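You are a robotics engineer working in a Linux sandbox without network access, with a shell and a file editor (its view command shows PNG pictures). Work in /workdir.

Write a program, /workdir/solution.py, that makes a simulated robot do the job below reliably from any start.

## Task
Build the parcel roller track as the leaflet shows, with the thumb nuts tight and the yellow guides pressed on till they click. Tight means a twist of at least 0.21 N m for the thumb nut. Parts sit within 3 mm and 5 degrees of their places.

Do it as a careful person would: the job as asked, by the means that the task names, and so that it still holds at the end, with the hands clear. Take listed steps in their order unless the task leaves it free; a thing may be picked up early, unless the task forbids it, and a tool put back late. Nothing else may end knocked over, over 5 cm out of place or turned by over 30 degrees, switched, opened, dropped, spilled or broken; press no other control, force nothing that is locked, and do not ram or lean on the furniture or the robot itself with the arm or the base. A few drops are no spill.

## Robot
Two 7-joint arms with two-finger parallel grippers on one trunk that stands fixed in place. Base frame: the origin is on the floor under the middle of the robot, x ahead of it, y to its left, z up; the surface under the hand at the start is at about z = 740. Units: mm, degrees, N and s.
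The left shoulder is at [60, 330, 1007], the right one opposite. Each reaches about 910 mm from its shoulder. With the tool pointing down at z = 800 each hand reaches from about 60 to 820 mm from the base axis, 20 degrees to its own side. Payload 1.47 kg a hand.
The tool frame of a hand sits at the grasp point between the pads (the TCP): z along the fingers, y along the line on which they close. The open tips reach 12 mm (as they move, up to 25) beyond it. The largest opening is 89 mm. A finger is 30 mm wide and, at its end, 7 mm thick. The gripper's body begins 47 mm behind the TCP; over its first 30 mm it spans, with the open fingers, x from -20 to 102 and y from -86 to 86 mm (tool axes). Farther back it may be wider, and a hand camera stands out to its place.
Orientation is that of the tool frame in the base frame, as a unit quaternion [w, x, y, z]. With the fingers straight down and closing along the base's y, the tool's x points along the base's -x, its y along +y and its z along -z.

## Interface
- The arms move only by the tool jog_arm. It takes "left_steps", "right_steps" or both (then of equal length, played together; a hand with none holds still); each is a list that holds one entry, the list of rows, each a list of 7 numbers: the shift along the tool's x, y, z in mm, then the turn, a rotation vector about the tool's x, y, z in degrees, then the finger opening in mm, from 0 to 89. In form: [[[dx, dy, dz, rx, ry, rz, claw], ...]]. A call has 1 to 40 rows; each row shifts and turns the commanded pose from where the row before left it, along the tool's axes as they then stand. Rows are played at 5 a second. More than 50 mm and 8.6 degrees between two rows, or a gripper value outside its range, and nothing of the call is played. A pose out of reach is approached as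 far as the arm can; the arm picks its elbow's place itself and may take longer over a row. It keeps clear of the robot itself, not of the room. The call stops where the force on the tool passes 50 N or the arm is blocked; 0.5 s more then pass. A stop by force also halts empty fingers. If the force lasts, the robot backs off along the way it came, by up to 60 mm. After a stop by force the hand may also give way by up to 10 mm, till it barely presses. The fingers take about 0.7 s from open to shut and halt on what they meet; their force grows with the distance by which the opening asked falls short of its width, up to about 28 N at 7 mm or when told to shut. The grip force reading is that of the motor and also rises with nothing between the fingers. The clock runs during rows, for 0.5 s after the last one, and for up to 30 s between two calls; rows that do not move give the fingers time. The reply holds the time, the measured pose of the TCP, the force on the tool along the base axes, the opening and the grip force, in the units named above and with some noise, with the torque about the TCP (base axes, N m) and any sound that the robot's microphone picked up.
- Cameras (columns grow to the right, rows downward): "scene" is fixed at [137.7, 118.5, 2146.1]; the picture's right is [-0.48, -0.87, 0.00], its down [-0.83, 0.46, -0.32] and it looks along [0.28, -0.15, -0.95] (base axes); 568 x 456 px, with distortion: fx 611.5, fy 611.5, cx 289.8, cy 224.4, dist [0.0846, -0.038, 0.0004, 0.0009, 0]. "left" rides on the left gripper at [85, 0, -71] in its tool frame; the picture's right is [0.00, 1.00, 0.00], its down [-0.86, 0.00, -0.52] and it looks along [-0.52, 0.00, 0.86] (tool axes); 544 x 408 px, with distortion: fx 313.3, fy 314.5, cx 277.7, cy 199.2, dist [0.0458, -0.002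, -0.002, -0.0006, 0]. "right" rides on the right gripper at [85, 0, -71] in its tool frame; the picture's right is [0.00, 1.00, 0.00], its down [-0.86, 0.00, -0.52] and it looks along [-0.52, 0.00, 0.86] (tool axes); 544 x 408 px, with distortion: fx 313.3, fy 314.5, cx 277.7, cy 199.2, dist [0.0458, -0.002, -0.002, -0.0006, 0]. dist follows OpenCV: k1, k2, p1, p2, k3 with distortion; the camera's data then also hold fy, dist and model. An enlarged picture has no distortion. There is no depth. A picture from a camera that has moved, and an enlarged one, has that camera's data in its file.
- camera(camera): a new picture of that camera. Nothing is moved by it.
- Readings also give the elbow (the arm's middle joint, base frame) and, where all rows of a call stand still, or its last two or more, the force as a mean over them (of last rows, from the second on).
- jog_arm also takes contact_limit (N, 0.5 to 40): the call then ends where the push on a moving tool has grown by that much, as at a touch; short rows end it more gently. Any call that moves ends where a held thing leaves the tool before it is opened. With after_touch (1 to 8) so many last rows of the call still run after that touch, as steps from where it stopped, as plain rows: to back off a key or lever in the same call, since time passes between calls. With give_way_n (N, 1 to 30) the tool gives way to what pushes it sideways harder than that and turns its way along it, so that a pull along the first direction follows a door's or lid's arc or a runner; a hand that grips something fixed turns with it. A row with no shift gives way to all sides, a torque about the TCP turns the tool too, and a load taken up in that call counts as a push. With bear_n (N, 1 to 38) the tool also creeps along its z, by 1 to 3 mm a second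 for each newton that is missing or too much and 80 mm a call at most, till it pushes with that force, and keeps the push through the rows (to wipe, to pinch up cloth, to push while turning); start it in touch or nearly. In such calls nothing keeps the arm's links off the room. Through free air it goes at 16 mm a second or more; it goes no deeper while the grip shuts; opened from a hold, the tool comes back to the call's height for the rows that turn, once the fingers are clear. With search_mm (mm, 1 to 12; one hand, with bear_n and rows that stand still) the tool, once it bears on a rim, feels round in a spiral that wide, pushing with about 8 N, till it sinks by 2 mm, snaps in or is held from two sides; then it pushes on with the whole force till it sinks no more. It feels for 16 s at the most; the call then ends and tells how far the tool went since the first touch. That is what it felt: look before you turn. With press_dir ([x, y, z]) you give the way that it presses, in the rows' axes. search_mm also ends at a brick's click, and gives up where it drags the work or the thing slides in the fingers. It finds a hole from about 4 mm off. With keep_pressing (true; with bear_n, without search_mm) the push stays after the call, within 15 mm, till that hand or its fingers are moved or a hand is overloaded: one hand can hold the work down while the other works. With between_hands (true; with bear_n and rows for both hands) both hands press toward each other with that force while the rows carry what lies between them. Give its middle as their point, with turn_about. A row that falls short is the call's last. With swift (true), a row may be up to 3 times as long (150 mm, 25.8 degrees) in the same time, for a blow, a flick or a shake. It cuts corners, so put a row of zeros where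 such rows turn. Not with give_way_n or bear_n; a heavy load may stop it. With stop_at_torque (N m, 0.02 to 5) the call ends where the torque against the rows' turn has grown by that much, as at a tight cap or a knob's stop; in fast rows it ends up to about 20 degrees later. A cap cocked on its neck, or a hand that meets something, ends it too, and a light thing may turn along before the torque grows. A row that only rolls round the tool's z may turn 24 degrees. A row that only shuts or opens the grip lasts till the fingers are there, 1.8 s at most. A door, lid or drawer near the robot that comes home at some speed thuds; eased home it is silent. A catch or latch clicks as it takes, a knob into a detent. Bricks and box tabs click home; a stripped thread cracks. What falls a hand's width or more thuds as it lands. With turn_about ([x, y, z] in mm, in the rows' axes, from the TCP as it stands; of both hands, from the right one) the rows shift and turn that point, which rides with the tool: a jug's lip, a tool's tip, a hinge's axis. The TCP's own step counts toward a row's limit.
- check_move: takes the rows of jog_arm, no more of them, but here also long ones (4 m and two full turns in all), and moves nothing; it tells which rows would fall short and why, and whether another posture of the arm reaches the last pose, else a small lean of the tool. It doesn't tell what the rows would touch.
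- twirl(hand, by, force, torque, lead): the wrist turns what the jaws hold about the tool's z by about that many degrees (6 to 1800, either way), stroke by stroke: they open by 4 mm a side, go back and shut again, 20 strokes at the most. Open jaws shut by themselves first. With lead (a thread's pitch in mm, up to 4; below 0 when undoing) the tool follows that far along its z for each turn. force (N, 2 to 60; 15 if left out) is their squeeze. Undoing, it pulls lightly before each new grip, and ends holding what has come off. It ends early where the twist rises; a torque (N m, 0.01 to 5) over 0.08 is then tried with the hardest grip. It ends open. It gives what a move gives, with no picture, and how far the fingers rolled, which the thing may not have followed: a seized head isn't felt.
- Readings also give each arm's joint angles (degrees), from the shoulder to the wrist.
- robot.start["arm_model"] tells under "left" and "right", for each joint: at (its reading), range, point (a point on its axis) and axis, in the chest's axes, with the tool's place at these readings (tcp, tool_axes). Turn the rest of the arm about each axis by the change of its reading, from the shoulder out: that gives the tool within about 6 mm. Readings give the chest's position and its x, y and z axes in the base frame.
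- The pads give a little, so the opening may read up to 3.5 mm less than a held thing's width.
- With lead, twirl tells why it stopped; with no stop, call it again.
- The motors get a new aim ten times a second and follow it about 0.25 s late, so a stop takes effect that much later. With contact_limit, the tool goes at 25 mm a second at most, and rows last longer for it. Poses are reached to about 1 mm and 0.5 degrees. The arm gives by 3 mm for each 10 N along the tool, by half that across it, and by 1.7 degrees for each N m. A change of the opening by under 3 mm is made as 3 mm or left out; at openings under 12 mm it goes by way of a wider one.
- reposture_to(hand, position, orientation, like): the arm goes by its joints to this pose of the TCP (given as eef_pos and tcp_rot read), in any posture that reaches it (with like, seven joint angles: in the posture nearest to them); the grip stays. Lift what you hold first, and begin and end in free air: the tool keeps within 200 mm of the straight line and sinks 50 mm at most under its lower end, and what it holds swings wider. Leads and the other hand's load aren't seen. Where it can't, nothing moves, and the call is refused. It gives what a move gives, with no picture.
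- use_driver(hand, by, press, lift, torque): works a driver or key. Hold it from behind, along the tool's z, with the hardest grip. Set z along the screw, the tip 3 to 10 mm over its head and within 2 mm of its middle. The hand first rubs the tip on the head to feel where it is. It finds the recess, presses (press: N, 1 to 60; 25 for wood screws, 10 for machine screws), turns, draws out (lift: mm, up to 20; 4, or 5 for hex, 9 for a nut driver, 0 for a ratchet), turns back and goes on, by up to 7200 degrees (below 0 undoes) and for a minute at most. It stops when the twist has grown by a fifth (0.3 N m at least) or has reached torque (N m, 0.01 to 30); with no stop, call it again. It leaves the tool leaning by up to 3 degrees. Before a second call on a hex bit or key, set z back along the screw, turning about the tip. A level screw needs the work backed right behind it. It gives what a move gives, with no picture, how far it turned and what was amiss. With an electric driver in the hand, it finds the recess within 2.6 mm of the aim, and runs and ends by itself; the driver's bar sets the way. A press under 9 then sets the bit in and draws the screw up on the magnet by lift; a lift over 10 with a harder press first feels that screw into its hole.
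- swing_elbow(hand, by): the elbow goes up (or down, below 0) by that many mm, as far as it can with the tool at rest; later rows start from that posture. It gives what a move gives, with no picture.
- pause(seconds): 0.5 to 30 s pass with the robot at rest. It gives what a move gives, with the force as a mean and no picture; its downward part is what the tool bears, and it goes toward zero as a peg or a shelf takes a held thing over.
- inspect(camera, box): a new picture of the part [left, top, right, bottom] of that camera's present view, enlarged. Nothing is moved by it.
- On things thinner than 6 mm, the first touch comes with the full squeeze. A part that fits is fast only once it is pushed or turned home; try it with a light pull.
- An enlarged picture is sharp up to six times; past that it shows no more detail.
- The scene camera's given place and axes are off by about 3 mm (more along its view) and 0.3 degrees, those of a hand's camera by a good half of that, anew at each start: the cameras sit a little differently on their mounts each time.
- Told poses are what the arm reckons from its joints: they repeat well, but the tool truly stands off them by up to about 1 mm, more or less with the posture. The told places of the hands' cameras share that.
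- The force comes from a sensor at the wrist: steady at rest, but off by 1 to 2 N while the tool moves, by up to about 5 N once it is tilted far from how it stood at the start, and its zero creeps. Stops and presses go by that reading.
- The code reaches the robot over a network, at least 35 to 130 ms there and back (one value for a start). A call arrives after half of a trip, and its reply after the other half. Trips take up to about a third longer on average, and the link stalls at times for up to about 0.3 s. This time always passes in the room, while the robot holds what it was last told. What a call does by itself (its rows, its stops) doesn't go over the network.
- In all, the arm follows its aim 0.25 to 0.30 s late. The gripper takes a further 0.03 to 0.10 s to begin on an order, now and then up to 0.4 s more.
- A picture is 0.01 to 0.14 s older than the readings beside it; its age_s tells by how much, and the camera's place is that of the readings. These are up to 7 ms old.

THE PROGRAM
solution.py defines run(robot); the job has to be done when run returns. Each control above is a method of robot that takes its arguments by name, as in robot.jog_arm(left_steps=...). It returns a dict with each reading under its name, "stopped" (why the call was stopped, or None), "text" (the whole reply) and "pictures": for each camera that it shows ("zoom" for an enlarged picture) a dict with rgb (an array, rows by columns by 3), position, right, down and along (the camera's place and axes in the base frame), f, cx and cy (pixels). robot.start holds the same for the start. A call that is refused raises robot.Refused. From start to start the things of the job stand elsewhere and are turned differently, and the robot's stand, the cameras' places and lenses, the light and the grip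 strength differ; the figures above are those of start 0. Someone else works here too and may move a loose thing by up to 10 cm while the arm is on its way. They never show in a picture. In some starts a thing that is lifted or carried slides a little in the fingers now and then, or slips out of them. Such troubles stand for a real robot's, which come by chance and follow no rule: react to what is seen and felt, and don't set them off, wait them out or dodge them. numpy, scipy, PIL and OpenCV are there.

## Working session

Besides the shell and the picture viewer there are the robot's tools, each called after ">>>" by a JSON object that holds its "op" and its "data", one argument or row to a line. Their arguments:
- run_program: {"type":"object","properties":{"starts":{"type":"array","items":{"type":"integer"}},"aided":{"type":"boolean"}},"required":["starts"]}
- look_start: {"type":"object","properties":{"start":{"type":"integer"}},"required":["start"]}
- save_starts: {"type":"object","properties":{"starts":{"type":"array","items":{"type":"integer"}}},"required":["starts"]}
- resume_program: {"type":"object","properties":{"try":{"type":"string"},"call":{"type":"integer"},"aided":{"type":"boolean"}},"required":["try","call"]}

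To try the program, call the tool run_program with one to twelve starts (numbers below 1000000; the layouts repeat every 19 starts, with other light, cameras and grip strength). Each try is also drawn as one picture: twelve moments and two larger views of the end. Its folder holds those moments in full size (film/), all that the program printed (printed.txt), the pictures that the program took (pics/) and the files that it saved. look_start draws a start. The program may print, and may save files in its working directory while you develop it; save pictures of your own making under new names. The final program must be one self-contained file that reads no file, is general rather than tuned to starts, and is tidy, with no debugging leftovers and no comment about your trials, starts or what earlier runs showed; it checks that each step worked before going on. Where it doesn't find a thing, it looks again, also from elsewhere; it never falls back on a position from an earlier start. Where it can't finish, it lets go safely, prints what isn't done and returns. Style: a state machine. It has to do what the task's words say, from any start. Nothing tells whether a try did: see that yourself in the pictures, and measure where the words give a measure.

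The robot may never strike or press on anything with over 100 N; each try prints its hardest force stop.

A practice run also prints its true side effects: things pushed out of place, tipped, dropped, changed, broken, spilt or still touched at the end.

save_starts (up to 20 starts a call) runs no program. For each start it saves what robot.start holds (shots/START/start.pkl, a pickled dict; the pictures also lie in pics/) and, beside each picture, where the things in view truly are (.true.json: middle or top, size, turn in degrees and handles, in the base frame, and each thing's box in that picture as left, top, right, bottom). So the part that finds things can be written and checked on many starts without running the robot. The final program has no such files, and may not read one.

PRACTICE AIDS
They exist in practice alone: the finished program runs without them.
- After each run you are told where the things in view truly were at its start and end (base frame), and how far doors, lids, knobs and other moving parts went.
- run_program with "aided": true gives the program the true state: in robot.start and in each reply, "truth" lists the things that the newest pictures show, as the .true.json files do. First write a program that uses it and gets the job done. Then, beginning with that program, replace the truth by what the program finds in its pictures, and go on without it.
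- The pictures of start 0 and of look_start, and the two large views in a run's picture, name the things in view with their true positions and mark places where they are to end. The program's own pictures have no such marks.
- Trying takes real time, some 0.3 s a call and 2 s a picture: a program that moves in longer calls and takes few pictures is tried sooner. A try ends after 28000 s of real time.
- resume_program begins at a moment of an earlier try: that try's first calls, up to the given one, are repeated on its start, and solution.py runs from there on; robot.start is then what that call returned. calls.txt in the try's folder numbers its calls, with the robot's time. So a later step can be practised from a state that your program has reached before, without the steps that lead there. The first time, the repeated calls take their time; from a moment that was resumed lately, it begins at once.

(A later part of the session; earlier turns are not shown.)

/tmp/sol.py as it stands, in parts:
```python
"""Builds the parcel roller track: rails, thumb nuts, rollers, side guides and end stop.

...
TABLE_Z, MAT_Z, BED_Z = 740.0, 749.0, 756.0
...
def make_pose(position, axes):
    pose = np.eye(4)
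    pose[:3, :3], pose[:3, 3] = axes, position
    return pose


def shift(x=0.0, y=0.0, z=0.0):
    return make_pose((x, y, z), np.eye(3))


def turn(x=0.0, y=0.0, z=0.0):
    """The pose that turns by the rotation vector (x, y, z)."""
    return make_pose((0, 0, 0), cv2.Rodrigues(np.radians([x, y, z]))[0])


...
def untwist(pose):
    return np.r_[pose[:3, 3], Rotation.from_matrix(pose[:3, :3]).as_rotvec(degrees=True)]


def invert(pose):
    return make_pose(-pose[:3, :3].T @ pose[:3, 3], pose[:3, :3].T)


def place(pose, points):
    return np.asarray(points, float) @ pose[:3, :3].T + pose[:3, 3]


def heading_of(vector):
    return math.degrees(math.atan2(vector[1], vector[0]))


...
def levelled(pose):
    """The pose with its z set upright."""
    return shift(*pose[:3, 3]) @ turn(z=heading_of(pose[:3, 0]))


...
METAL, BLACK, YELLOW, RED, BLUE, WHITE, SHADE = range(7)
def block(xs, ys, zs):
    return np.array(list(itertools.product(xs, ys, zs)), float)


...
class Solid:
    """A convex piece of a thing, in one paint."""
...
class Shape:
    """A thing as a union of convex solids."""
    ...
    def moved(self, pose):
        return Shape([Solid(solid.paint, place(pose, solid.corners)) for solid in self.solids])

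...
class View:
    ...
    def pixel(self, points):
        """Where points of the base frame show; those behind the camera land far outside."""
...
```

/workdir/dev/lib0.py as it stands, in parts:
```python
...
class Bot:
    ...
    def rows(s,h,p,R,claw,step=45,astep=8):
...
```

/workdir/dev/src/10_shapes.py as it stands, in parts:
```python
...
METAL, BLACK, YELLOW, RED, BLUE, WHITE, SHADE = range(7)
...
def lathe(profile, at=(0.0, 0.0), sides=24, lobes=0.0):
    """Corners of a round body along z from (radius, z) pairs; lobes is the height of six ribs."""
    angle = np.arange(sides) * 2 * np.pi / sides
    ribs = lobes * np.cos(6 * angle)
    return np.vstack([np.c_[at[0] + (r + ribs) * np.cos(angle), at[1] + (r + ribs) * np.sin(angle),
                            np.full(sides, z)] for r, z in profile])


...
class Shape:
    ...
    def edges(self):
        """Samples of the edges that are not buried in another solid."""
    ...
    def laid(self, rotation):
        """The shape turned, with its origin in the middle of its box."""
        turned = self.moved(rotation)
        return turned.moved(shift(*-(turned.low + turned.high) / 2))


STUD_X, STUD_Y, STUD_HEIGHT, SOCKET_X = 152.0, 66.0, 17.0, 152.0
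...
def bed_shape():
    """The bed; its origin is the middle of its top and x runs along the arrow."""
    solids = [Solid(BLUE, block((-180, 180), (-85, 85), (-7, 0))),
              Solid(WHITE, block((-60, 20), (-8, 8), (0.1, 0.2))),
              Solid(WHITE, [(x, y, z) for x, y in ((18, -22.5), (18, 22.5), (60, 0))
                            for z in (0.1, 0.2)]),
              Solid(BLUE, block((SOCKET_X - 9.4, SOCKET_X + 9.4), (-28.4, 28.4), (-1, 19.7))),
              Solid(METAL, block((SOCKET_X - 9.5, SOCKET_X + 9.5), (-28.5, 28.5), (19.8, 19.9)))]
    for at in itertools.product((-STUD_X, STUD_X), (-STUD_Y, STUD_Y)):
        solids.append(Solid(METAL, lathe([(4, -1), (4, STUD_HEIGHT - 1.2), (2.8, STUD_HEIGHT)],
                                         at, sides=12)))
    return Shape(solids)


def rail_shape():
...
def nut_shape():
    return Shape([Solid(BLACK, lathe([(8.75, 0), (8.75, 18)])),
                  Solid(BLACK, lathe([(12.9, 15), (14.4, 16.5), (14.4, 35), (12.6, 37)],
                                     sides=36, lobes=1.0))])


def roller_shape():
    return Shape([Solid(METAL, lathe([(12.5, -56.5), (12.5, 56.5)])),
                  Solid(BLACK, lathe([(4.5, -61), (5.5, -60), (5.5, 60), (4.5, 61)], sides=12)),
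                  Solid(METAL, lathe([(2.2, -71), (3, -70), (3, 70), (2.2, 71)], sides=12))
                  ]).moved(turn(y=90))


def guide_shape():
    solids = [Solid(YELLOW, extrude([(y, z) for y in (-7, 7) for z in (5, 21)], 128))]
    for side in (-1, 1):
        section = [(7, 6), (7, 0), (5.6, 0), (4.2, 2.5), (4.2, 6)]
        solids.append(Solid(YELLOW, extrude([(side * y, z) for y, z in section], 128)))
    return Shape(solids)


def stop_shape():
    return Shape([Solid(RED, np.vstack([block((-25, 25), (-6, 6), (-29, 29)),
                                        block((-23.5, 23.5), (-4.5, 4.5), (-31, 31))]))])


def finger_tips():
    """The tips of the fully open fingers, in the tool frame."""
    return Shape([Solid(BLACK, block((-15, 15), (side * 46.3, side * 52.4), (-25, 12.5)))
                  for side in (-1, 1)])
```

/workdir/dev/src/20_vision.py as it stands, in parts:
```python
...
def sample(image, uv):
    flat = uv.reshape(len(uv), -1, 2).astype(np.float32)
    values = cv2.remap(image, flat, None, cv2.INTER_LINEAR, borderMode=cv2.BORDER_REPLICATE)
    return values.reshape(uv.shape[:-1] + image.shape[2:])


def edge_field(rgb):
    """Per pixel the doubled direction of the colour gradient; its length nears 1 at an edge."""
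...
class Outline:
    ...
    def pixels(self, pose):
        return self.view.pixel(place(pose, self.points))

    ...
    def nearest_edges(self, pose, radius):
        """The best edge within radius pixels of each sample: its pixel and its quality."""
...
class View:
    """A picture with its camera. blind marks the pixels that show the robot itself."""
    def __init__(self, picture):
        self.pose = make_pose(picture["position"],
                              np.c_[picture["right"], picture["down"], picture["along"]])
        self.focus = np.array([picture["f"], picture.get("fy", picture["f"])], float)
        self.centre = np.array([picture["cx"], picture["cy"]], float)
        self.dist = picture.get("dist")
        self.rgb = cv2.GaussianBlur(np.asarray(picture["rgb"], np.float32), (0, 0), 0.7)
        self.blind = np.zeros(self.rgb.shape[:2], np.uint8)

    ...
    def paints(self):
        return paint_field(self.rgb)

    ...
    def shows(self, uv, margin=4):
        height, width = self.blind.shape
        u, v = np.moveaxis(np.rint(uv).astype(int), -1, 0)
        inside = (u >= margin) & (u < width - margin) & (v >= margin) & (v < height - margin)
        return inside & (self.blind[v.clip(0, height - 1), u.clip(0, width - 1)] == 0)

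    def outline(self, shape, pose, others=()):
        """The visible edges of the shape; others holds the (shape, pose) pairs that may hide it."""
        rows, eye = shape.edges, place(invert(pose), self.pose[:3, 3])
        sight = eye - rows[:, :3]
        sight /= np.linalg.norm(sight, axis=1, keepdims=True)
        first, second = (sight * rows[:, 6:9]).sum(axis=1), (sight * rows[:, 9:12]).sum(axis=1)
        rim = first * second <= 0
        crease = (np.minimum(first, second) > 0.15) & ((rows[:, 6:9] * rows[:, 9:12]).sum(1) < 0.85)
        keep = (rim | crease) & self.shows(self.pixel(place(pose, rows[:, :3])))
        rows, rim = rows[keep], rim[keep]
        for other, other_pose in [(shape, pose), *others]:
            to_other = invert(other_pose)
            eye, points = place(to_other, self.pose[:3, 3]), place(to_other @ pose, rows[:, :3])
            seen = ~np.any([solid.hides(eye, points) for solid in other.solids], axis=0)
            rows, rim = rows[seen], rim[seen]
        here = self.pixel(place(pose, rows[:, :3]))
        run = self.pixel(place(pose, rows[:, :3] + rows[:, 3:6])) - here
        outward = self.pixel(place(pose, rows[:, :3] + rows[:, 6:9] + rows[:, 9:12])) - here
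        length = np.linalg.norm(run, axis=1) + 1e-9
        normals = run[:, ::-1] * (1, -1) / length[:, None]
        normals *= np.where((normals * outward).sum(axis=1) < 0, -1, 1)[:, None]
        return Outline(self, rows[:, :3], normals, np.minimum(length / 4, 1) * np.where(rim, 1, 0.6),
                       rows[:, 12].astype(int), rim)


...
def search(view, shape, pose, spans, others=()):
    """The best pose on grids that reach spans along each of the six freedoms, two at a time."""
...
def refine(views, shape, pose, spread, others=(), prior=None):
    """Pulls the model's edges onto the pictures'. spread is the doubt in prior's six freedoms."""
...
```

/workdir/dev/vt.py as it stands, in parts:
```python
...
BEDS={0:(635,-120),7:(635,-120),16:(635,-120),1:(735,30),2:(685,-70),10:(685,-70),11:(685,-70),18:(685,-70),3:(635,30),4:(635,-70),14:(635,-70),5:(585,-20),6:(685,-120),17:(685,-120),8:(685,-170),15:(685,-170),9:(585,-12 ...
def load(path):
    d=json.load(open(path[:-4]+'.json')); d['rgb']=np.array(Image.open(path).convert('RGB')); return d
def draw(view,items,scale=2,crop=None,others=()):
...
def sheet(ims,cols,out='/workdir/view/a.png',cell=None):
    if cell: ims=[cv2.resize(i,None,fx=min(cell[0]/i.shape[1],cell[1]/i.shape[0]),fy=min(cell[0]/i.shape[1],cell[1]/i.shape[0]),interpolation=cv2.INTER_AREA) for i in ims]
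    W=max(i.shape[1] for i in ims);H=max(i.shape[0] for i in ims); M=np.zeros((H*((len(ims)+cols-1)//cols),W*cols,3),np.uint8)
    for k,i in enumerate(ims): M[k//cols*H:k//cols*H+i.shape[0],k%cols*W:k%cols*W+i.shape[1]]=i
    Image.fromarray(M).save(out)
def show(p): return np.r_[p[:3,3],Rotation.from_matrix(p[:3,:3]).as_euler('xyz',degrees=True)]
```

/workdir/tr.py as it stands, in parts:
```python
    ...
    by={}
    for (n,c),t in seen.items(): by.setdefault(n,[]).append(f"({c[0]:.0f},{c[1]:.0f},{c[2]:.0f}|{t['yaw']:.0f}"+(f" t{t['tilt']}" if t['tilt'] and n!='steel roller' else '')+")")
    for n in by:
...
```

View /workdir/view/a.png

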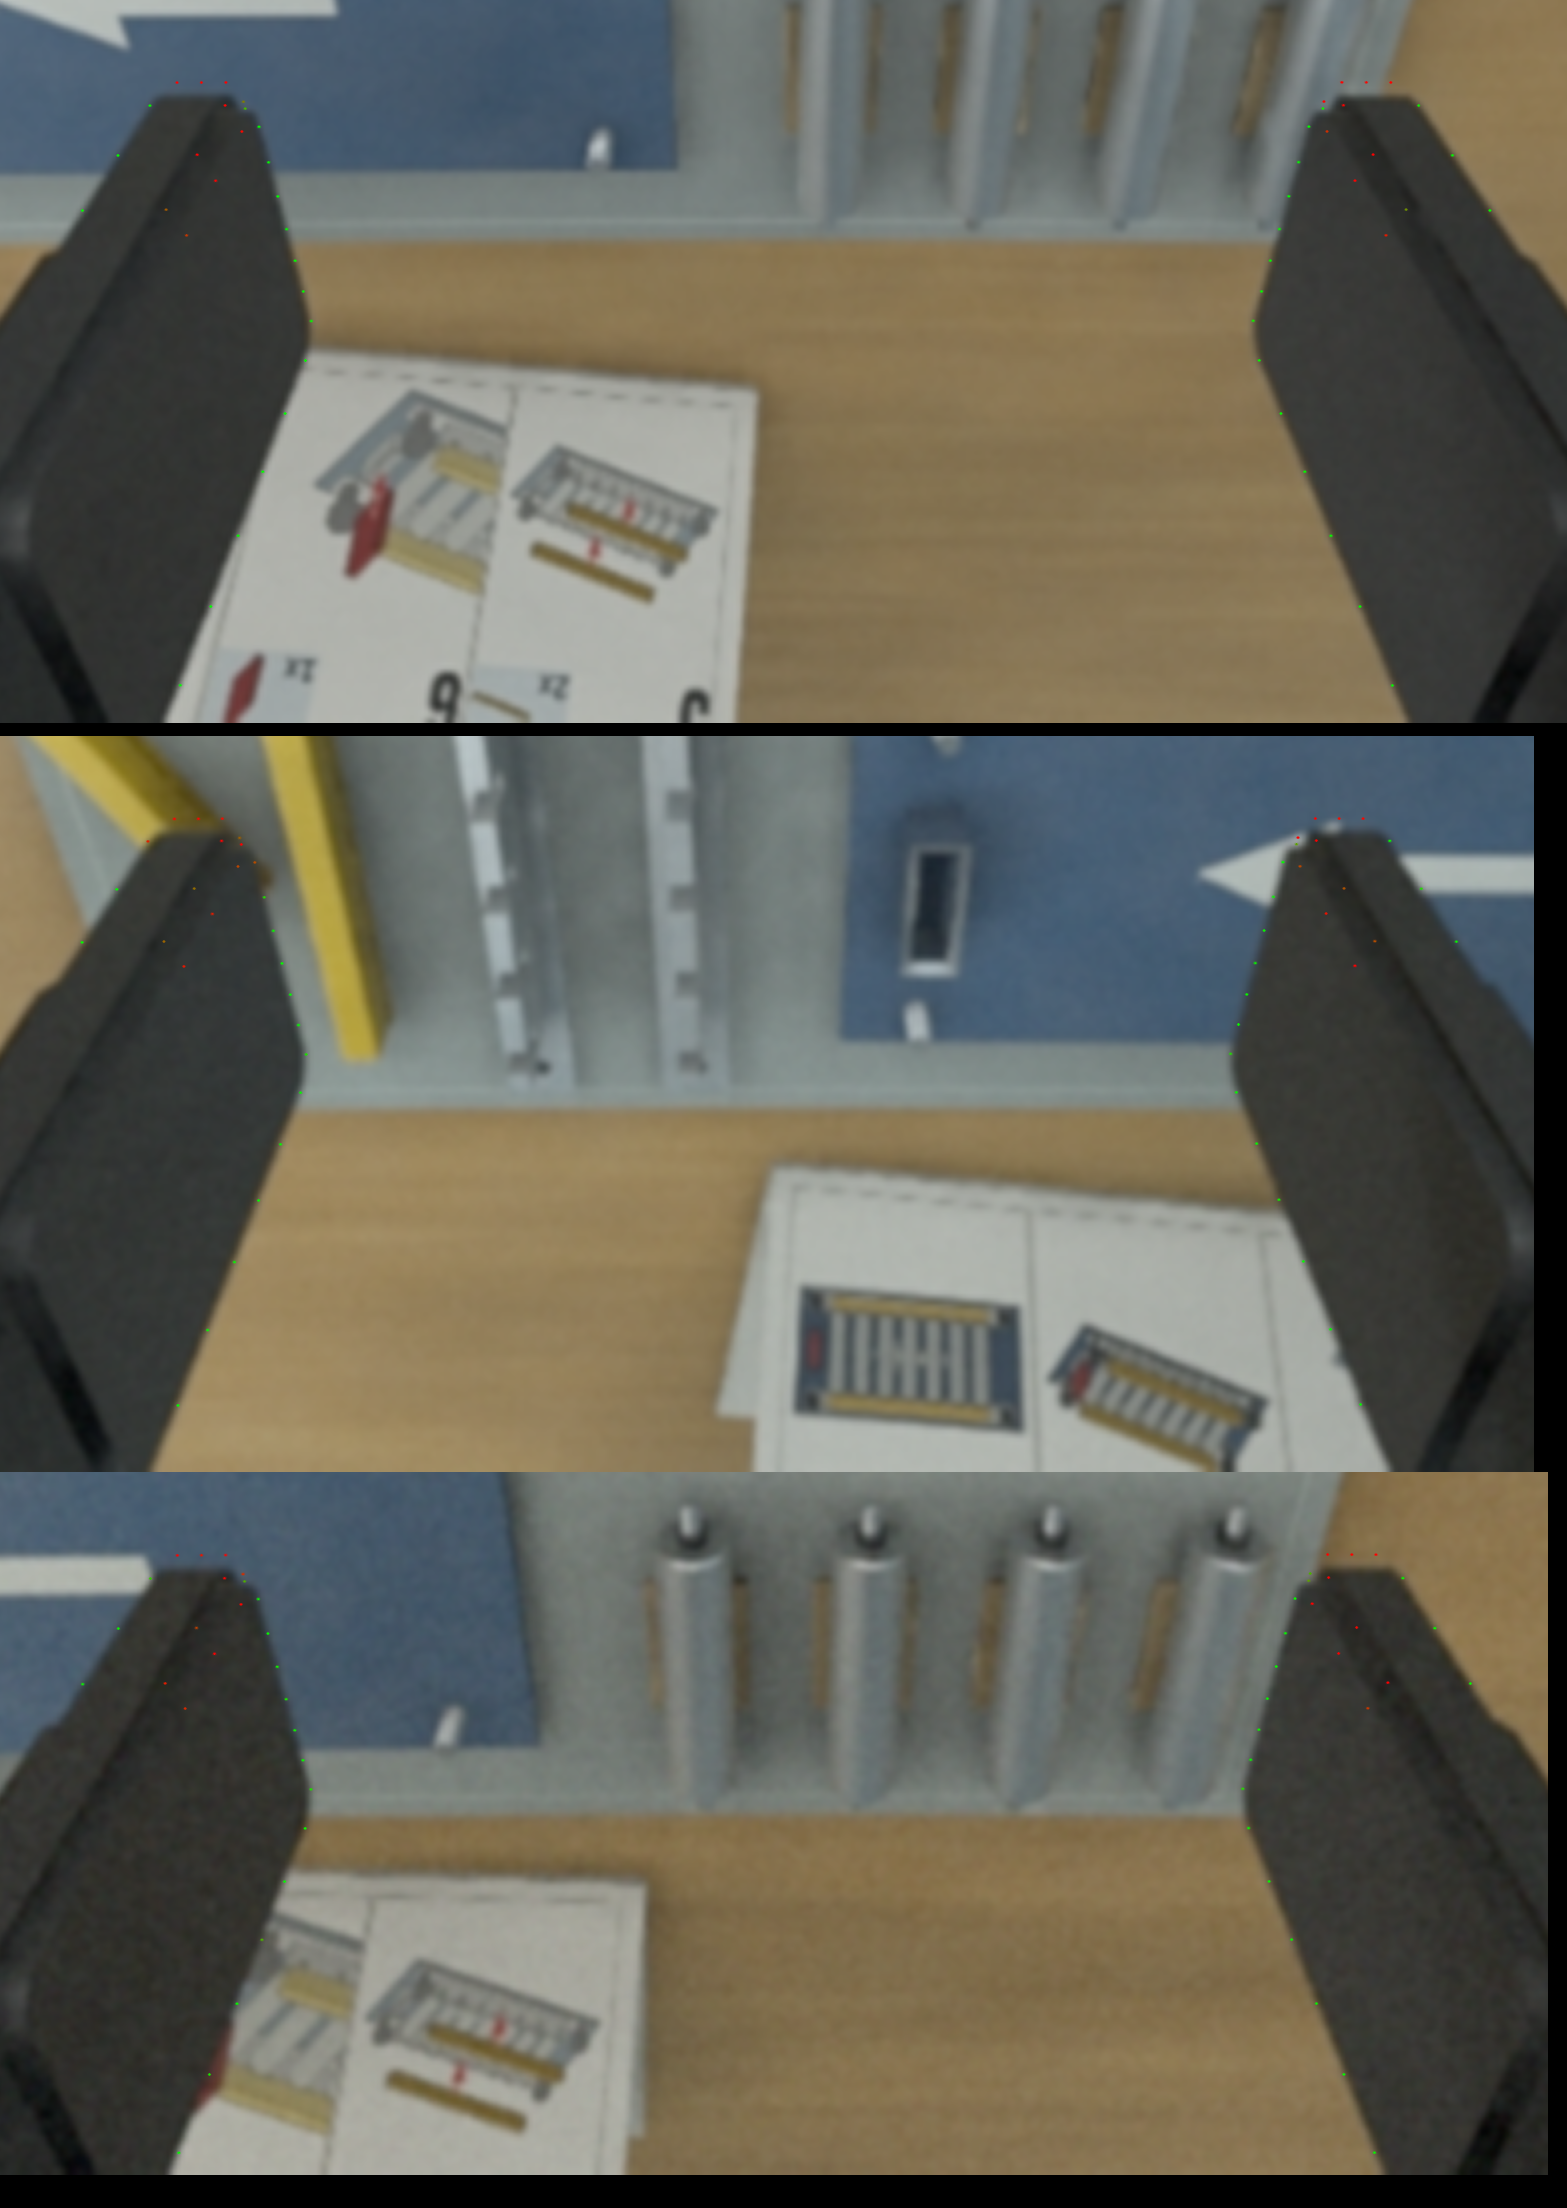

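```bash
cd /workdir; python - <<'E'
import re
p='dev/src/20_vision.py'; s=open(p).read()
s=s.replace("""        crease = (np.minimum(first, second) > 0.15) & ((rows[:, 6:9] * rows[:, 9:12]).sum(1) < 0.85)
""","""        sharp = ((rows[:, 6:9] * rows[:, 9:12]).sum(axis=1) < 0.85) & (rows[:, 12] != BLACK)
        crease = sharp & (np.minimum(first, second) > 0.15)
""")
open(p,'w').write(s)
E
cat > /tmp/t2.py <<'E'
import sys; sys.path.insert(0,'/workdir/dev')
from vt import *
from scipy.optimize import minimize
def tips(yo=52.4,zt=11.2,yp=44.4,zp=10.3,xp=14.0,yi=46.3,xf=15):
    S=[]
    for s in (-1,1):
        S+=[Solid(BLACK,block((0,xf),(s*yi,s*yo),(-6,zt))),Solid(BLACK,block((-xp,xp),(s*yp,s*(yi+1)),(-22,zp)))]
    sh=Shape(S); e=sh.edges; sh.__dict__['edges']=e[(e[:,2]>-5.5)|((e[:,0]<-1)&(e[:,2]>-21))]
    return sh
def toolpose(d,h):
    q=d[h+'_tcp_rot']; return make_pose(d[h+'_eef_pos'],Rotation.from_quat([*q[1:],q[0]]).as_matrix())
V=[]
for s in range(38):
    d=pickle.load(open(f'shots/{s}/start.pkl','rb'))
    for h in ('left','right'): V.append((s,h,View(d['pictures'][h]),toolpose(d,h)))
def run(T):
    out=[];res={}
    for s,h,v,tp in V:
        q=search(v,T,tp,(4,4,4,0,0,0)); F=refine([v],T,q,(3,3,3,.1,.1,.1),prior=tp)
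        out.append(np.r_[untwist(invert(tp)@F.pose)[:3],F.match])
        o=v.outline(T,F.pose); t,ql=o.nearest_edges(F.pose,2); m=((t-o.pixels(F.pose))*o.normals).sum(1)
        for p,mm,qq in zip(o.points,m,ql):
            if qq>.3: res.setdefault((round(p[0]),round(p[1],0),round(p[2])),[]).append(mm)
    out=np.array(out); print(out.mean(0),out.std(0),np.sort(out[:,3])[:8],out[[0,1,14,15]])
    print([(k[0],int(k[1]),k[2],float(round(np.median(r),2)),float(round(np.std(r),2))) for k,r in sorted(res.items()) if len(r)>20 and k[1]>0])
    print([(k[0],int(k[1]),k[2],float(round(np.median(r),2))) for k,r in sorted(res.items()) if len(r)>20 and k[1]<0])
run(tips(*map(float,sys.argv[1:])))
E
python /tmp/t2.py
```

```text
[-0.75 -0.36  0.65  0.86] [1.34 1.12 1.66 0.11] [0.45 0.47 0.49 0.52 0.55 0.61 0.61 0.79] [[-0.4   1.45  0.02  0.97]
 [ 0.01  0.03  2.91  0.84]
 [-1.81 -0.91  0.04  0.91]
 [-0.88 -0.4   2.19  0.85]]
[(-14, 44, -20, -0.1, 0.19), (-14, 44, -15, -0.07, 0.32), (-14, 44, -10, -0.08, 0.41), (-14, 44, -6, -0.07, 0.42), (-14, 44, -1, -0.06, 0.37), (-14, 44, 3, -0.06, 0.32), (-14, 44, 8, -0.1, 0.31), (-12, 44, 10, -0.07, 0.35), (-8, 44, 10, 0.16, 0.34), (-4, 44, 10, 0.21, 0.26), (0, 44, 10, 0.19, 0.28), (4, 44, 10, 0.22, 0.36), (8, 44, 10, 0.24, 0.44), (12, 44, 10, 0.21, 0.5), (14, 45, 10, -0.35, 0.4), (14, 46, 11, 0.3, 0.42), (15, 47, 11, -0.48, 0.27), (15, 49, 11, -0.43, 0.31), (15, 51, 11, -0.5, 0.29), (15, 52, -4, 0.19, 0.2), (15, 52, -1, 0.17, 0.32), (15, 52, 3, 0.14, 0.38), (15, 52, 6, 0.17, 0.29), (15, 52, 9, 0.1, 0.29)]
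[(-14, -44, -20, -0.04), (-14, -44, -15, -0.06), (-14, -44, -10, -0.09), (-14, -44, -6, -0.1), (-14, -44, -1, -0.08), (-14, -44, 3, -0.12), (-14, -44, 8, -0.2), (-12, -44, 10, -0.18), (-8, -44, 10, 0.16), (-4, -44, 10, 0.19), (0, -44, 10, 0.2), (4, -44, 10, 0.23), (8, -44, 10, 0.28), (12, -44, 10, 0.29), (14, -46, 11, 0.47), (14, -45, 10, -0.28), (15, -52, -4, 0.09), (15, -52, -1, 0.09), (15, -52, 3, 0.09), (15, -52, 6, 0.08), (15, -52, 9, 0.05), (15, -51, 11, -0.31), (15, -49, 11, -0.32), (15, -47, 11, -0.38)]
```

```bash
cd /workdir; python - <<'E'
s=open('/tmp/t2.py').read()
s=s.replace("q=search(v,T,tp,(4,4,4,0,0,0));","q=search(v,TC,tp@turn(y=-31),(5,5,5,0,0,0))@turn(y=31);")
s=s.replace("    out=[];res={}\n","    out=[];res={}; TC=T.moved(turn(y=31))\n")
s=s.replace("out[[0,1,14,15]])","out[[0,1,14,15]],np.argsort(out[:,3])[:6],out[np.argsort(out[:,3])[:6]])")
open('/tmp/t2.py','w').write(s)
E
python /tmp/t2.py 52.45 10.9 44.45 10.4
```

```text
[-0.67 -0.36  0.65  0.89] [1.39 1.13 1.84 0.06] [0.51 0.79 0.81 0.82 0.84 0.84 0.84 0.84] [[-0.41  1.46  0.15  0.96]
 [-0.03  0.03  3.01  0.89]
 [-1.84 -0.92  0.16  0.91]
 [-0.93 -0.4   2.24  0.84]] [40 31 53 26 41 21] [[-0.03 -1.95 -1.62  0.51]
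 [-1.68 -0.88  1.84  0.79]
 [ 0.33  1.23  0.2   0.81]
 [-1.04 -0.3  -3.19  0.82]
 [ 1.68 -2.27 -0.37  0.84]
 [-0.26 -0.04  1.12  0.84]]
[(-14, 44, -20, 0.04, 0.19), (-14, 44, -15, 0.03, 0.24), (-14, 44, -10, 0.06, 0.26), (-14, 44, -6, 0.05, 0.23), (-14, 44, -1, 0.06, 0.19), (-14, 44, 3, 0.05, 0.17), (-14, 44, 8, -0.02, 0.15), (-12, 44, 10, -0.17, 0.23), (-8, 44, 10, 0.02, 0.19), (-4, 44, 10, 0.05, 0.21), (0, 44, 10, 0.05, 0.22), (4, 44, 10, 0.04, 0.21), (8, 44, 10, 0.06, 0.31), (12, 44, 10, 0.05, 0.26), (14, 45, 10, -0.78, 0.38), (14, 46, 11, 0.69, 0.23), (15, 47, 11, -0.06, 0.22), (15, 49, 11, -0.03, 0.25), (15, 51, 11, -0.07, 0.23), (15, 52, -4, 0.11, 0.26), (15, 52, -1, 0.11, 0.26), (15, 52, 2, 0.09, 0.34), (15, 52, 6, 0.11, 0.25), (15, 52, 9, 0.01, 0.23)]
[(-14, -44, -20, 0.04), (-14, -44, -15, 0.01), (-14, -44, -10, -0.0), (-14, -44, -6, -0.03), (-14, -44, -1, 0.0), (-14, -44, 3, -0.05), (-14, -44, 8, -0.16), (-12, -44, 10, -0.28), (-8, -44, 10, -0.01), (-4, -44, 10, 0.01), (0, -44, 10, 0.05), (4, -44, 10, 0.05), (8, -44, 10, 0.09), (12, -44, 10, 0.11), (14, -46, 11, 0.87), (14, -45, 10, -0.68), (15, -52, -4, 0.01), (15, -52, -1, 0.02), (15, -52, 2, 0.02), (15, -52, 6, 0.01), (15, -52, 9, 0.01), (15, -51, 11, 0.04), (15, -49, 11, 0.05), (15, -47, 11, 0.02)]
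```

```bash
cd /workdir; cat > /tmp/t3.py <<'E'
import sys; sys.path.insert(0,'/workdir/dev')
from vt import *
P='runs/006_start0/pics/'
for a,b in (('003_right','005_zoom'),('003_right','008_zoom'),('021_right','022_zoom'),('021_right','023_zoom'),('042_right','043_zoom'),('047_left','048_zoom'),('047_left','049_zoom')):
    n=View(load(P+a+'.png')); z=View(load(P+b+'.png')); h,w=z.rgb.shape[:2]
    u,v=np.meshgrid(np.arange(w),np.arange(h)); d=np.stack([(u-z.centre[0])/z.focus[0],(v-z.centre[1])/z.focus[1],np.ones(u.shape)],-1)*200
    uv=n.pixel(place(z.pose,d)).astype(np.float32); im=cv2.remap(n.rgb,uv,None,cv2.INTER_CUBIC).mean(2)
    k=z.focus[0]/n.focus[0]; zi=cv2.GaussianBlur(z.rgb.mean(2),(0,0),k*.9)
    W=np.eye(2,3,dtype=np.float32); c,W=cv2.findTransformECC(zi[20:-20,20:-20],im[20:-20,20:-20],W,cv2.MOTION_TRANSLATION); print(a,b,round(k,1),round(c,3),W[:,2]/k)
E
python /tmp/t3.py
```

```text
003_right 005_zoom 7.4 0.983 [-0.53 -0.28]
003_right 008_zoom 9.2 0.988 [-0.16 -0.2 ]
021_right 022_zoom 5.8 0.988 [-0.21 -0.52]
021_right 023_zoom 5.9 0.979 [-0.11 -0.46]
042_right 043_zoom 3.1 0.993 [-1.05 -0.36]
047_left 048_zoom 1.7 0.958 [-0.15  0.74]
047_left 049_zoom 6.1 0.994 [-0.45 -0.27]
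```

```bash
cd /workdir/dev/src; python - <<'E'
p='20_vision.py'; s=open(p).read()
s=s.replace("""np.array([picture["cx"], picture["cy"]], float)""","""np.array([picture["cx"], picture["cy"]], float) - 0.5""")
open(p,'w').write(s)
p='10_shapes.py'; s=open(p).read()
s=s[:s.index('def finger_tips():')]
s=s.replace("""        solids.append(Solid(METAL, lathe([(4, -1), (4, STUD_HEIGHT - 1.2), (2.8, STUD_HEIGHT)],
                                         at, sides=12)))""","""        solids.append(Solid(METAL, lathe([(3.9, -1), (3.9, STUD_HEIGHT - 0.7)], at, sides=12)))""")
s=s.replace("""                  Solid(BLACK, lathe([(4.5, -61), (5.5, -60), (5.5, 60), (4.5, 61)], sides=12)),
                  Solid(METAL, lathe([(2.2, -71), (3, -70), (3, 70), (2.2, 71)], sides=12))
""","""                  Solid(BLACK, lathe([(5.3, -60.5), (5.3, 60.5)], sides=12)),
                  Solid(METAL, lathe([(3, -70.7), (3, 70.7)], sides=12))
""")
s+='''def tip_reach(opening):
    """How far the finger tips stand beyond the TCP."""
    return float(np.interp(opening, (0, 20, 35, 45, 60, 89), (23.9, 24.8, 24.2, 23.1, 20.7, 12.0)))


def finger_blocks(opening):
    """Corners of the fingers' tips, shanks and links, in the tool frame."""
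    inner, tip = opening / 2, tip_reach(opening)
    pieces = []
    for side in (-1, 1):
        def slab(thickness, *heights):
            return block((-15, 15), (side * inner, side * (inner + thickness)), heights)
        pieces += [slab(6.5, tip, tip - 18), slab(12, tip - 17, tip - 40),
                   np.vstack([slab(16, tip - 38), slab(48 - inner / 4, tip - 68)])]
    return pieces


def open_finger_tips():
    """The outline of the fully open finger tips that a hand camera sees, in the tool frame."""
    solids = []
    for side in (-1, 1):
        solids += [Solid(BLACK, block((-0.7, 14.3), (side * 46.3, side * 52.45), (-5.4, 11.55))),
                   Solid(BLACK, block((-14.7, 13.3), (side * 44.45, side * 47.3), (-21.4, 11.05)))]
    shape = Shape(solids).moved(invert(CAMERA_TILT))
    x, _, z = place(CAMERA_TILT, shape.edges[:, :3]).T
    shape.edges = shape.edges[(z > -5) | ((x < -2) & (z > -20))]
    return shape


CAMERA_TILT = turn(y=-31.2)
CAMERA_IN_TOOL = shift(85, 0, -71) @ CAMERA_TILT @ turn(z=90)
OPEN_FINGER_TIPS = open_finger_tips()
BED = bed_shape()


@dataclass(frozen=True, eq=False)
class Lie:
    """A way in which a part can rest. Its z is up, and the fingers close on it along y."""
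    shape: Shape
    to_lie: np.ndarray      # the turn from the part's fitted attitude to this one
    width: float            # between the pads
    depth: float            # of the finger tips under its top
    spots: tuple = (0,)     # along x, where it may be gripped

    @property
    def upright(self):
        return np.allclose(self.to_lie, np.eye(4))


@dataclass(frozen=True, eq=False)
class Kind:
    name: str
    count: int
    paint: int
    lies: tuple
    bar: tuple              # length and width of its look from above, and that look's height
    headings: tuple = (0, 180)      # the turns about z that leave it as it is


def make_lies(shape, *rows):
    return tuple(Lie(shape.laid(rotation), rotation, *rest) for rotation, *rest in rows)


RAIL_SPOTS = (0, -19, 19, -57, 57, -95, 95)
GUIDE_SPOTS = (0, -25, 25, -50, 50, -75, 75, -100, 100)
RAIL = Kind("rail", 2, METAL, make_lies(rail_shape(),
                                        (turn(), 8, 24, RAIL_SPOTS),
                                        (turn(x=106.7), 34, 20, RAIL_SPOTS)), (332, 26, 753))
NUT = Kind("thumb nut", 4, BLACK, make_lies(nut_shape(),
                                            (turn(), 31, 13),
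                                            (turn(y=90), 31, 22, (8,)),
                                            (turn(y=180), 31, 30)),
           (26, 26, 774), tuple(range(0, 360, 30)))
ROLLER = Kind("roller", 7, METAL, make_lies(roller_shape(), (turn(), 25, 17, (0, -15, 15, -30, 30))),
              (113, 25, 762))
GUIDE = Kind("side guide", 2, YELLOW, make_lies(guide_shape(),
                                                (turn(), 14, 13, GUIDE_SPOTS),
                                                (turn(x=90), 21, 11, GUIDE_SPOTS),
                                                (turn(x=180), 14, 16, GUIDE_SPOTS)), (256, 14, 760))
STOP = Kind("end stop", 1, RED, make_lies(stop_shape(),
                                          (turn(), 12, 22),
                                          (turn(y=90), 12, 22, (0, -15, 15)),
                                          (turn(z=90) @ turn(x=90), 50, 10, (0, -15, 15))),
            (50, 14, 775))
KINDS = (RAIL, NUT, ROLLER, GUIDE, STOP)
'''
open(p,'w').write(s)
E
cat > 30_survey.py <<'E'
# --------------------------------------------------------------------------------------------
# Vision: finding things anywhere on the table
# --------------------------------------------------------------------------------------------

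MAT_IN_BED = ((-445, 447), (-232, 128))     # ranges along the bed's x and y
TABLE_IN_BED = ((-640, 600), (-265, 230))
BED_BAR = (360, 170, BED_Z)


def within(ranges, point):
    return all(low <= value <= high for (low, high), value in zip(ranges, point))


def floor_under(bed, point):
    local = place(invert(bed), point)
    if within(zip(BED.low[:2], BED.high[:2]), local):
        return BED_Z
    return MAT_Z if within(MAT_IN_BED, local) else TABLE_Z


def stitch(whole, tiles, zoom=2.6):
    """One large view without distortion, from enlarged parts of the picture whole."""
    height, width = (round(zoom * size) for size in whole["rgb"].shape[:2])
    f, cx, cy = zoom * whole["f"], zoom * whole["cx"], zoom * whole["cy"]
    total, weight = np.zeros((height, width, 3), np.float32), np.zeros((height, width), np.float32)
    for tile in tiles:
        scale = f / tile["f"]
        warp = np.array([[scale, 0, cx - 0.5 - scale * (tile["cx"] - 0.5)],
                         [0, scale, cy - 0.5 - scale * (tile["cy"] - 0.5)]])
        inside = np.pad(np.ones(np.subtract(tile["rgb"].shape[:2], 20), np.uint8), 10)
        fade = cv2.warpAffine(cv2.distanceTransform(inside, cv2.DIST_L1, 3), warp, (width, height))
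        total += cv2.warpAffine(tile["rgb"], warp, (width, height)) * fade[..., None]
        weight += fade
    view = View({**tiles[0], "rgb": total / weight.clip(min=1e-3)[..., None],
                 "f": f, "fy": f, "cx": cx, "cy": cy})
    view.blind[weight < 1] = 1
    return view


def bar_candidates(view, paint, bar, centre, ranges, count):
    """Poses where the view, seen from above, looks like a bar of this paint; the best first."""
    length, width, height = bar
    cell = 2.0 if width < 100 else 5.0
    xs, ys = (np.arange(low, high, cell) for low, high in ranges)
    corner = shift(*centre[:2, 3], height) @ turn(z=heading_of(centre[:3, 0])) @ shift(xs[0], ys[0])
    uv = view.pixel(place(corner, np.dstack([*np.meshgrid(xs - xs[0], ys - ys[0]),
                                             np.zeros((len(ys), len(xs)))])))
    seen = view.shows(uv)
    layers = sample(np.ascontiguousarray(view.paints[..., paint]), uv) * seen
    if paint == METAL:
        layers = np.dstack([layers, edge_field(sample(view.rgb, uv)) * seen[..., None]])
    long, wide = round(length / cell), round(width / cell)
    side = math.ceil(math.hypot(len(xs), len(ys)))
    best, best_angle = np.zeros(seen.shape, np.float32), np.zeros(seen.shape)
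    for angle in np.arange(0, 180, 180 / round(long * 0.7) if length > width else 180):
        warp = cv2.getRotationMatrix2D((len(xs) / 2, len(ys) / 2), angle, 1.0)
        warp[:, 2] += (side - len(xs)) / 2, (side - len(ys)) / 2
        turned = cv2.warpAffine(layers, warp, (side, side))
        if paint == METAL:
            double = math.radians(2 * angle)
            across = turned[..., 1] * math.cos(double) + turned[..., 2] * math.sin(double)
            sides = cv2.dilate(cv2.blur(-across, (long, 1)), np.ones((3, 1)))
            ends = cv2.dilate(cv2.blur(across, (1, wide)), np.ones((1, 3)))
            score = cv2.blur(turned[..., 0], (long, wide)) * sum(
                np.roll(edge, way * (size // 2), axis).clip(min=0) / 4
                for edge, size, axis in ((sides, wide, 0), (ends, long, 1)) for way in (-1, 1))
        else:
            inner = cv2.boxFilter(turned, -1, (long, wide), normalize=False)
            outer = cv2.boxFilter(turned, -1, (long + 12, wide + 12), normalize=False)
            score = inner / (long * wide) - 0.5 * (outer - inner) / (12 * (long + wide + 12))
        score = cv2.warpAffine(score, warp, seen.shape[::-1], flags=cv2.WARP_INVERSE_MAP)
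        best_angle[score > best] = angle
        best = np.maximum(best, score)
    found = []
    while len(found) < count and best.max() > 0.2:
        row, column = np.unravel_index(best.argmax(), best.shape)
        found.append(corner @ shift(column * cell, row * cell) @ turn(z=best_angle[row, column]))
        spot = ((float(column), float(row)), (max(long / 2, 12), max(wide, 10)), best_angle[row, column])
        cv2.fillConvexPoly(best, cv2.boxPoints(spot).round().astype(np.int32), 0.0)
    return found


def find_bed(view):
    """The bed's fit in a view of the whole table, or None."""
    fits = []
    for pose in bar_candidates(view, BLUE, BED_BAR, np.eye(4), ((300, 1050), (-600, 600)), 2):
        for way in (0, 180):
            rough = search(view, BED, pose @ turn(z=way), (15, 15, 0, 0, 0, 4))
            fits.append(refine([view], BED, rough, (10, 10, 5, 0.3, 0.3, 3)))
    return max((fit for fit in fits if fit.match > 0.35), key=lambda fit: fit.evidence, default=None)


def fit_resting(views, kind, guesses, bed, others, reach):
    """The lie and fit of a part that rests within reach of one of the guessed poses."""
    best = None
    for guess in guesses:
        for lie in kind.lies:
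            half = lie.shape.size / 2
            ways = (0, 180) if lie.shape.size[0] > 100 else range(0, 360, 30)
            if lie.upright and kind is not STOP:
                ways = (0, 30) if kind is NUT else (0,)
            swing = min(math.degrees(reach / half[0]), 16)
            for way in ways:
                start = levelled(guess) @ turn(z=way)
                start[2, 3] = floor_under(bed, guess[:3, 3]) + half[2]
                sight = start[:3, 3] - views[0].pose[:3, 3]
                start[:2, 3] += (start[2, 3] - guess[2, 3]) * sight[:2] / sight[2]
                pose = search(views[0], lie.shape, start, (reach, reach, 0, 0, 0, swing), others)
                fit = refine(views, lie.shape, pose, (10, 10, 4, 2, 2, 10), others)
                if best is None or fit.evidence > best[1].evidence:
                    best = lie, fit
    return best
E
cd /workdir; cat > /tmp/t4.py <<'E'
import sys; sys.path.insert(0,'/workdir/dev')
from vt import *
import time
NM={'rail':'notched rail','thumb nut':'thumb nut','roller':'steel roller','side guide':'side guide','end stop':'end stop'}
for s in (6,11,4):
    d=pickle.load(open(f'runs/013_start{s}/scene.pkl','rb')); t=time.time()
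    v=stitch(d[0]['pictures']['scene'],[r['pictures']['zoom'] for r in d[1:]])
    B=find_bed(v); print(s,show(B.pose),B.match,time.time()-t)
    v.pose=shift(*BEDS[s],756)@turn(z=-90)@invert(B.pose)@v.pose; bed=shift(*BEDS[s],756)@turn(z=-90)
    items=[(BED,bed)]
    for k in KINDS:
        t=time.time(); C=bar_candidates(v,k.paint,k.bar,bed,TABLE_IN_BED,k.count+3); t1=time.time()-t
        tr=np.array([x['centre'] for x in d[0]['truth'] if x['name']==NM[k.name]]); o=[]
        for c in C:
            lie,F=fit_resting([v],k,[c],bed,[],12); e=tr-F.pose[:3,3]; e=e[np.linalg.norm(e,axis=1).argmin()]
            o.append(f"[{np.linalg.norm((tr-c[:3,3])[:,:2],axis=1).min():.0f} L{k.lies.index(lie)} m{F.match:.2f} n{F.amount:.0f} e{e[0]:.0f},{e[1]:.0f},{e[2]:.0f}]")
            if F.match>.3: items.append((lie.shape,F.pose))
        print(' ',k.name,f'{t1:.1f} {time.time()-t:.1f}',*o)
    if s==11: sheet([draw(v,items,1.5,20)],1)
E
python /tmp/t4.py
```

```text
6 [ 694.56 -119.94  754.52    0.05    0.02  -89.87] 0.8114604901960801 1.6162374019622803
  rail 2.4 3.4 [1 L0 m0.75 n158 e-0,0,2] [1 L0 m0.71 n160 e-0,-0,2] [481 L1 m0.41 n155 e14,-472,4] [655 L1 m0.37 n163 e17,-661,4] [587 L1 m0.35 n161 e16,-586,4]
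  thumb nut 0.0 3.4 [1 L0 m0.89 n26 e0,-0,-0] [1 L0 m0.73 n28 e0,0,-1] [1 L0 m0.79 n25 e0,-1,-0] [3 L0 m0.69 n29 e0,0,-0] [11 L0 m0.69 n29 e0,0,-0] [177 L1 m0.25 n30 e-78,153,3] [133 L1 m0.24 n34 e-104,98,3]
  roller 1.0 1.3 [516 L0 m0.40 n50 e-170,490,9] [4 L0 m0.66 n55 e1,-1,-1] [4 L0 m0.61 n55 e1,-1,0] [4 L0 m0.58 n55 e0,-1,0] [5 L0 m0.56 n55 e1,-1,0] [1 L0 m0.67 n42 e1,-0,-0] [536 L0 m0.67 n52 e22,536,-1] [36 L0 m0.57 n55 e-26,-13,-1] [606 L0 m0.32 n56 e70,599,-1] [537 L0 m0.52 n58 e-26,536,-1]
  side guide 0.7 1.4 [2 L0 m0.90 n55 e0,1,0] [3 L0 m0.78 n52 e-0,0,0] [63 L0 m0.58 n55 e64,-8,0] [63 L0 m0.58 n51 e64,0,-0] [69 L0 m0.57 n58 e-66,10,0]
  end stop 0.1 3.8 [3 L0 m0.78 n52 e0,-0,-0] [16 L0 m0.78 n52 e0,-0,0] [12 L0 m0.78 n52 e0,-0,-0] [19 L0 m0.78 n52 e0,-0,-0]
11 [685.45 -67.6  752.54  -0.01   0.06 -89.98] 0.8540850958579754 1.8871173858642578
  rail 2.6 3.8 [3 L0 m0.76 n223 e-0,1,2] [1 L0 m0.72 n237 e-0,1,1] [533 L0 m0.37 n234 e-24,-536,2] [595 L0 m0.41 n236 e14,-594,3] [669 L0 m0.34 n229 e-11,-669,-1]
  thumb nut 0.0 4.1 [0 L0 m0.94 n28 e-0,0,-1] [2 L0 m0.79 n29 e-0,-0,-1] [1 L2 m0.65 n42 e-2,-5,-1] [4 L0 m0.78 n21 e-0,0,-0] [13 L2 m0.65 n42 e-2,-4,-1] [210 L0 m0.21 n30 e-142,145,-1] [200 L1 m0.23 n38 e-183,84,3]
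  roller 0.8 1.2 [2 L0 m0.70 n54 e1,0,-0] [1 L0 m0.64 n55 e1,0,0] [5 L0 m0.63 n61 e0,-0,1] [2 L0 m0.55 n62 e0,-1,-0] [4 L0 m0.69 n48 e1,-0,-0] [4 L0 m0.66 n60 e0,-0,0] [474 L0 m0.69 n54 e21,473,-0] [220 L0 m0.44 n57 e-164,154,9] [532 L0 m0.67 n54 e21,533,0] [543 L0 m0.40 n60 e-63,540,-0]
  side guide 1.0 1.9 [3 L2 m0.43 n110 e-2,1,0] [62 L0 m0.29 n71 e59,11,-0] [9 L2 m0.64 n116 e-0,0,1] [68 L0 m0.30 n73 e-65,-10,-0] [131 L0 m0.23 n67 e126,22,-0]
  end stop 0.1 3.6 [4 L0 m0.78 n53 e0,0,0] [16 L0 m0.78 n53 e0,0,0] [13 L0 m0.78 n53 e0,0,0] [31 L0 m0.37 n53 e-16,0,0]
4 [636.15 -65.99 757.16  -0.05   0.04 -90.  ] 0.8481409324463617 1.1438100337982178
  rail 1.8 2.6 [1 L0 m0.73 n209 e-0,1,1] [1 L0 m0.72 n214 e-0,1,1] [535 L0 m0.37 n172 e14,-540,3] [593 L0 m0.37 n167 e14,-598,3] [477 L0 m0.39 n169 e4,-481,-1]
  thumb nut 0.0 5.5 [1 L0 m0.96 n27 e-0,1,-0] [1 L0 m0.93 n27 e0,0,-1] [1 L0 m0.89 n27 e-1,-0,-0] [1 L0 m0.96 n27 e-0,0,-0] [13 L0 m0.93 n27 e0,0,-1] [13 L0 m0.96 n27 e-0,1,-0] [13 L0 m0.96 n27 e-0,0,-0]
  roller 0.6 0.9 [5 L0 m0.59 n60 e0,-0,0] [5 L0 m0.62 n60 e-0,-0,0] [5 L0 m0.53 n51 e0,-4,-0] [34 L0 m0.46 n55 e-27,-19,-0] [474 L0 m0.55 n58 e-14,473,-0] [420 L0 m0.33 n57 e-174,386,9] [5 L0 m0.60 n56 e-0,-0,0] [548 L0 m0.45 n58 e-91,540,8] [46 L0 m0.25 n53 e-46,5,-0] [405 L0 m0.39 n58 e-62,399,-1]
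  side guide 0.6 1.3 [3 L2 m0.41 n109 e-1,0,0] [14 L1 m0.42 n115 e-0,-0,1] [65 L0 m0.28 n67 e65,0,-0] [67 L2 m0.24 n109 e-64,-0,-0] [68 L0 m0.34 n75 e66,0,-4]
  end stop 0.1 3.1 [8 L0 m0.87 n54 e-0,1,0] [4 L0 m0.87 n54 e-0,1,0] [16 L0 m0.87 n54 e-0,1,0] [14 L0 m0.87 n54 e-0,1,0]
```

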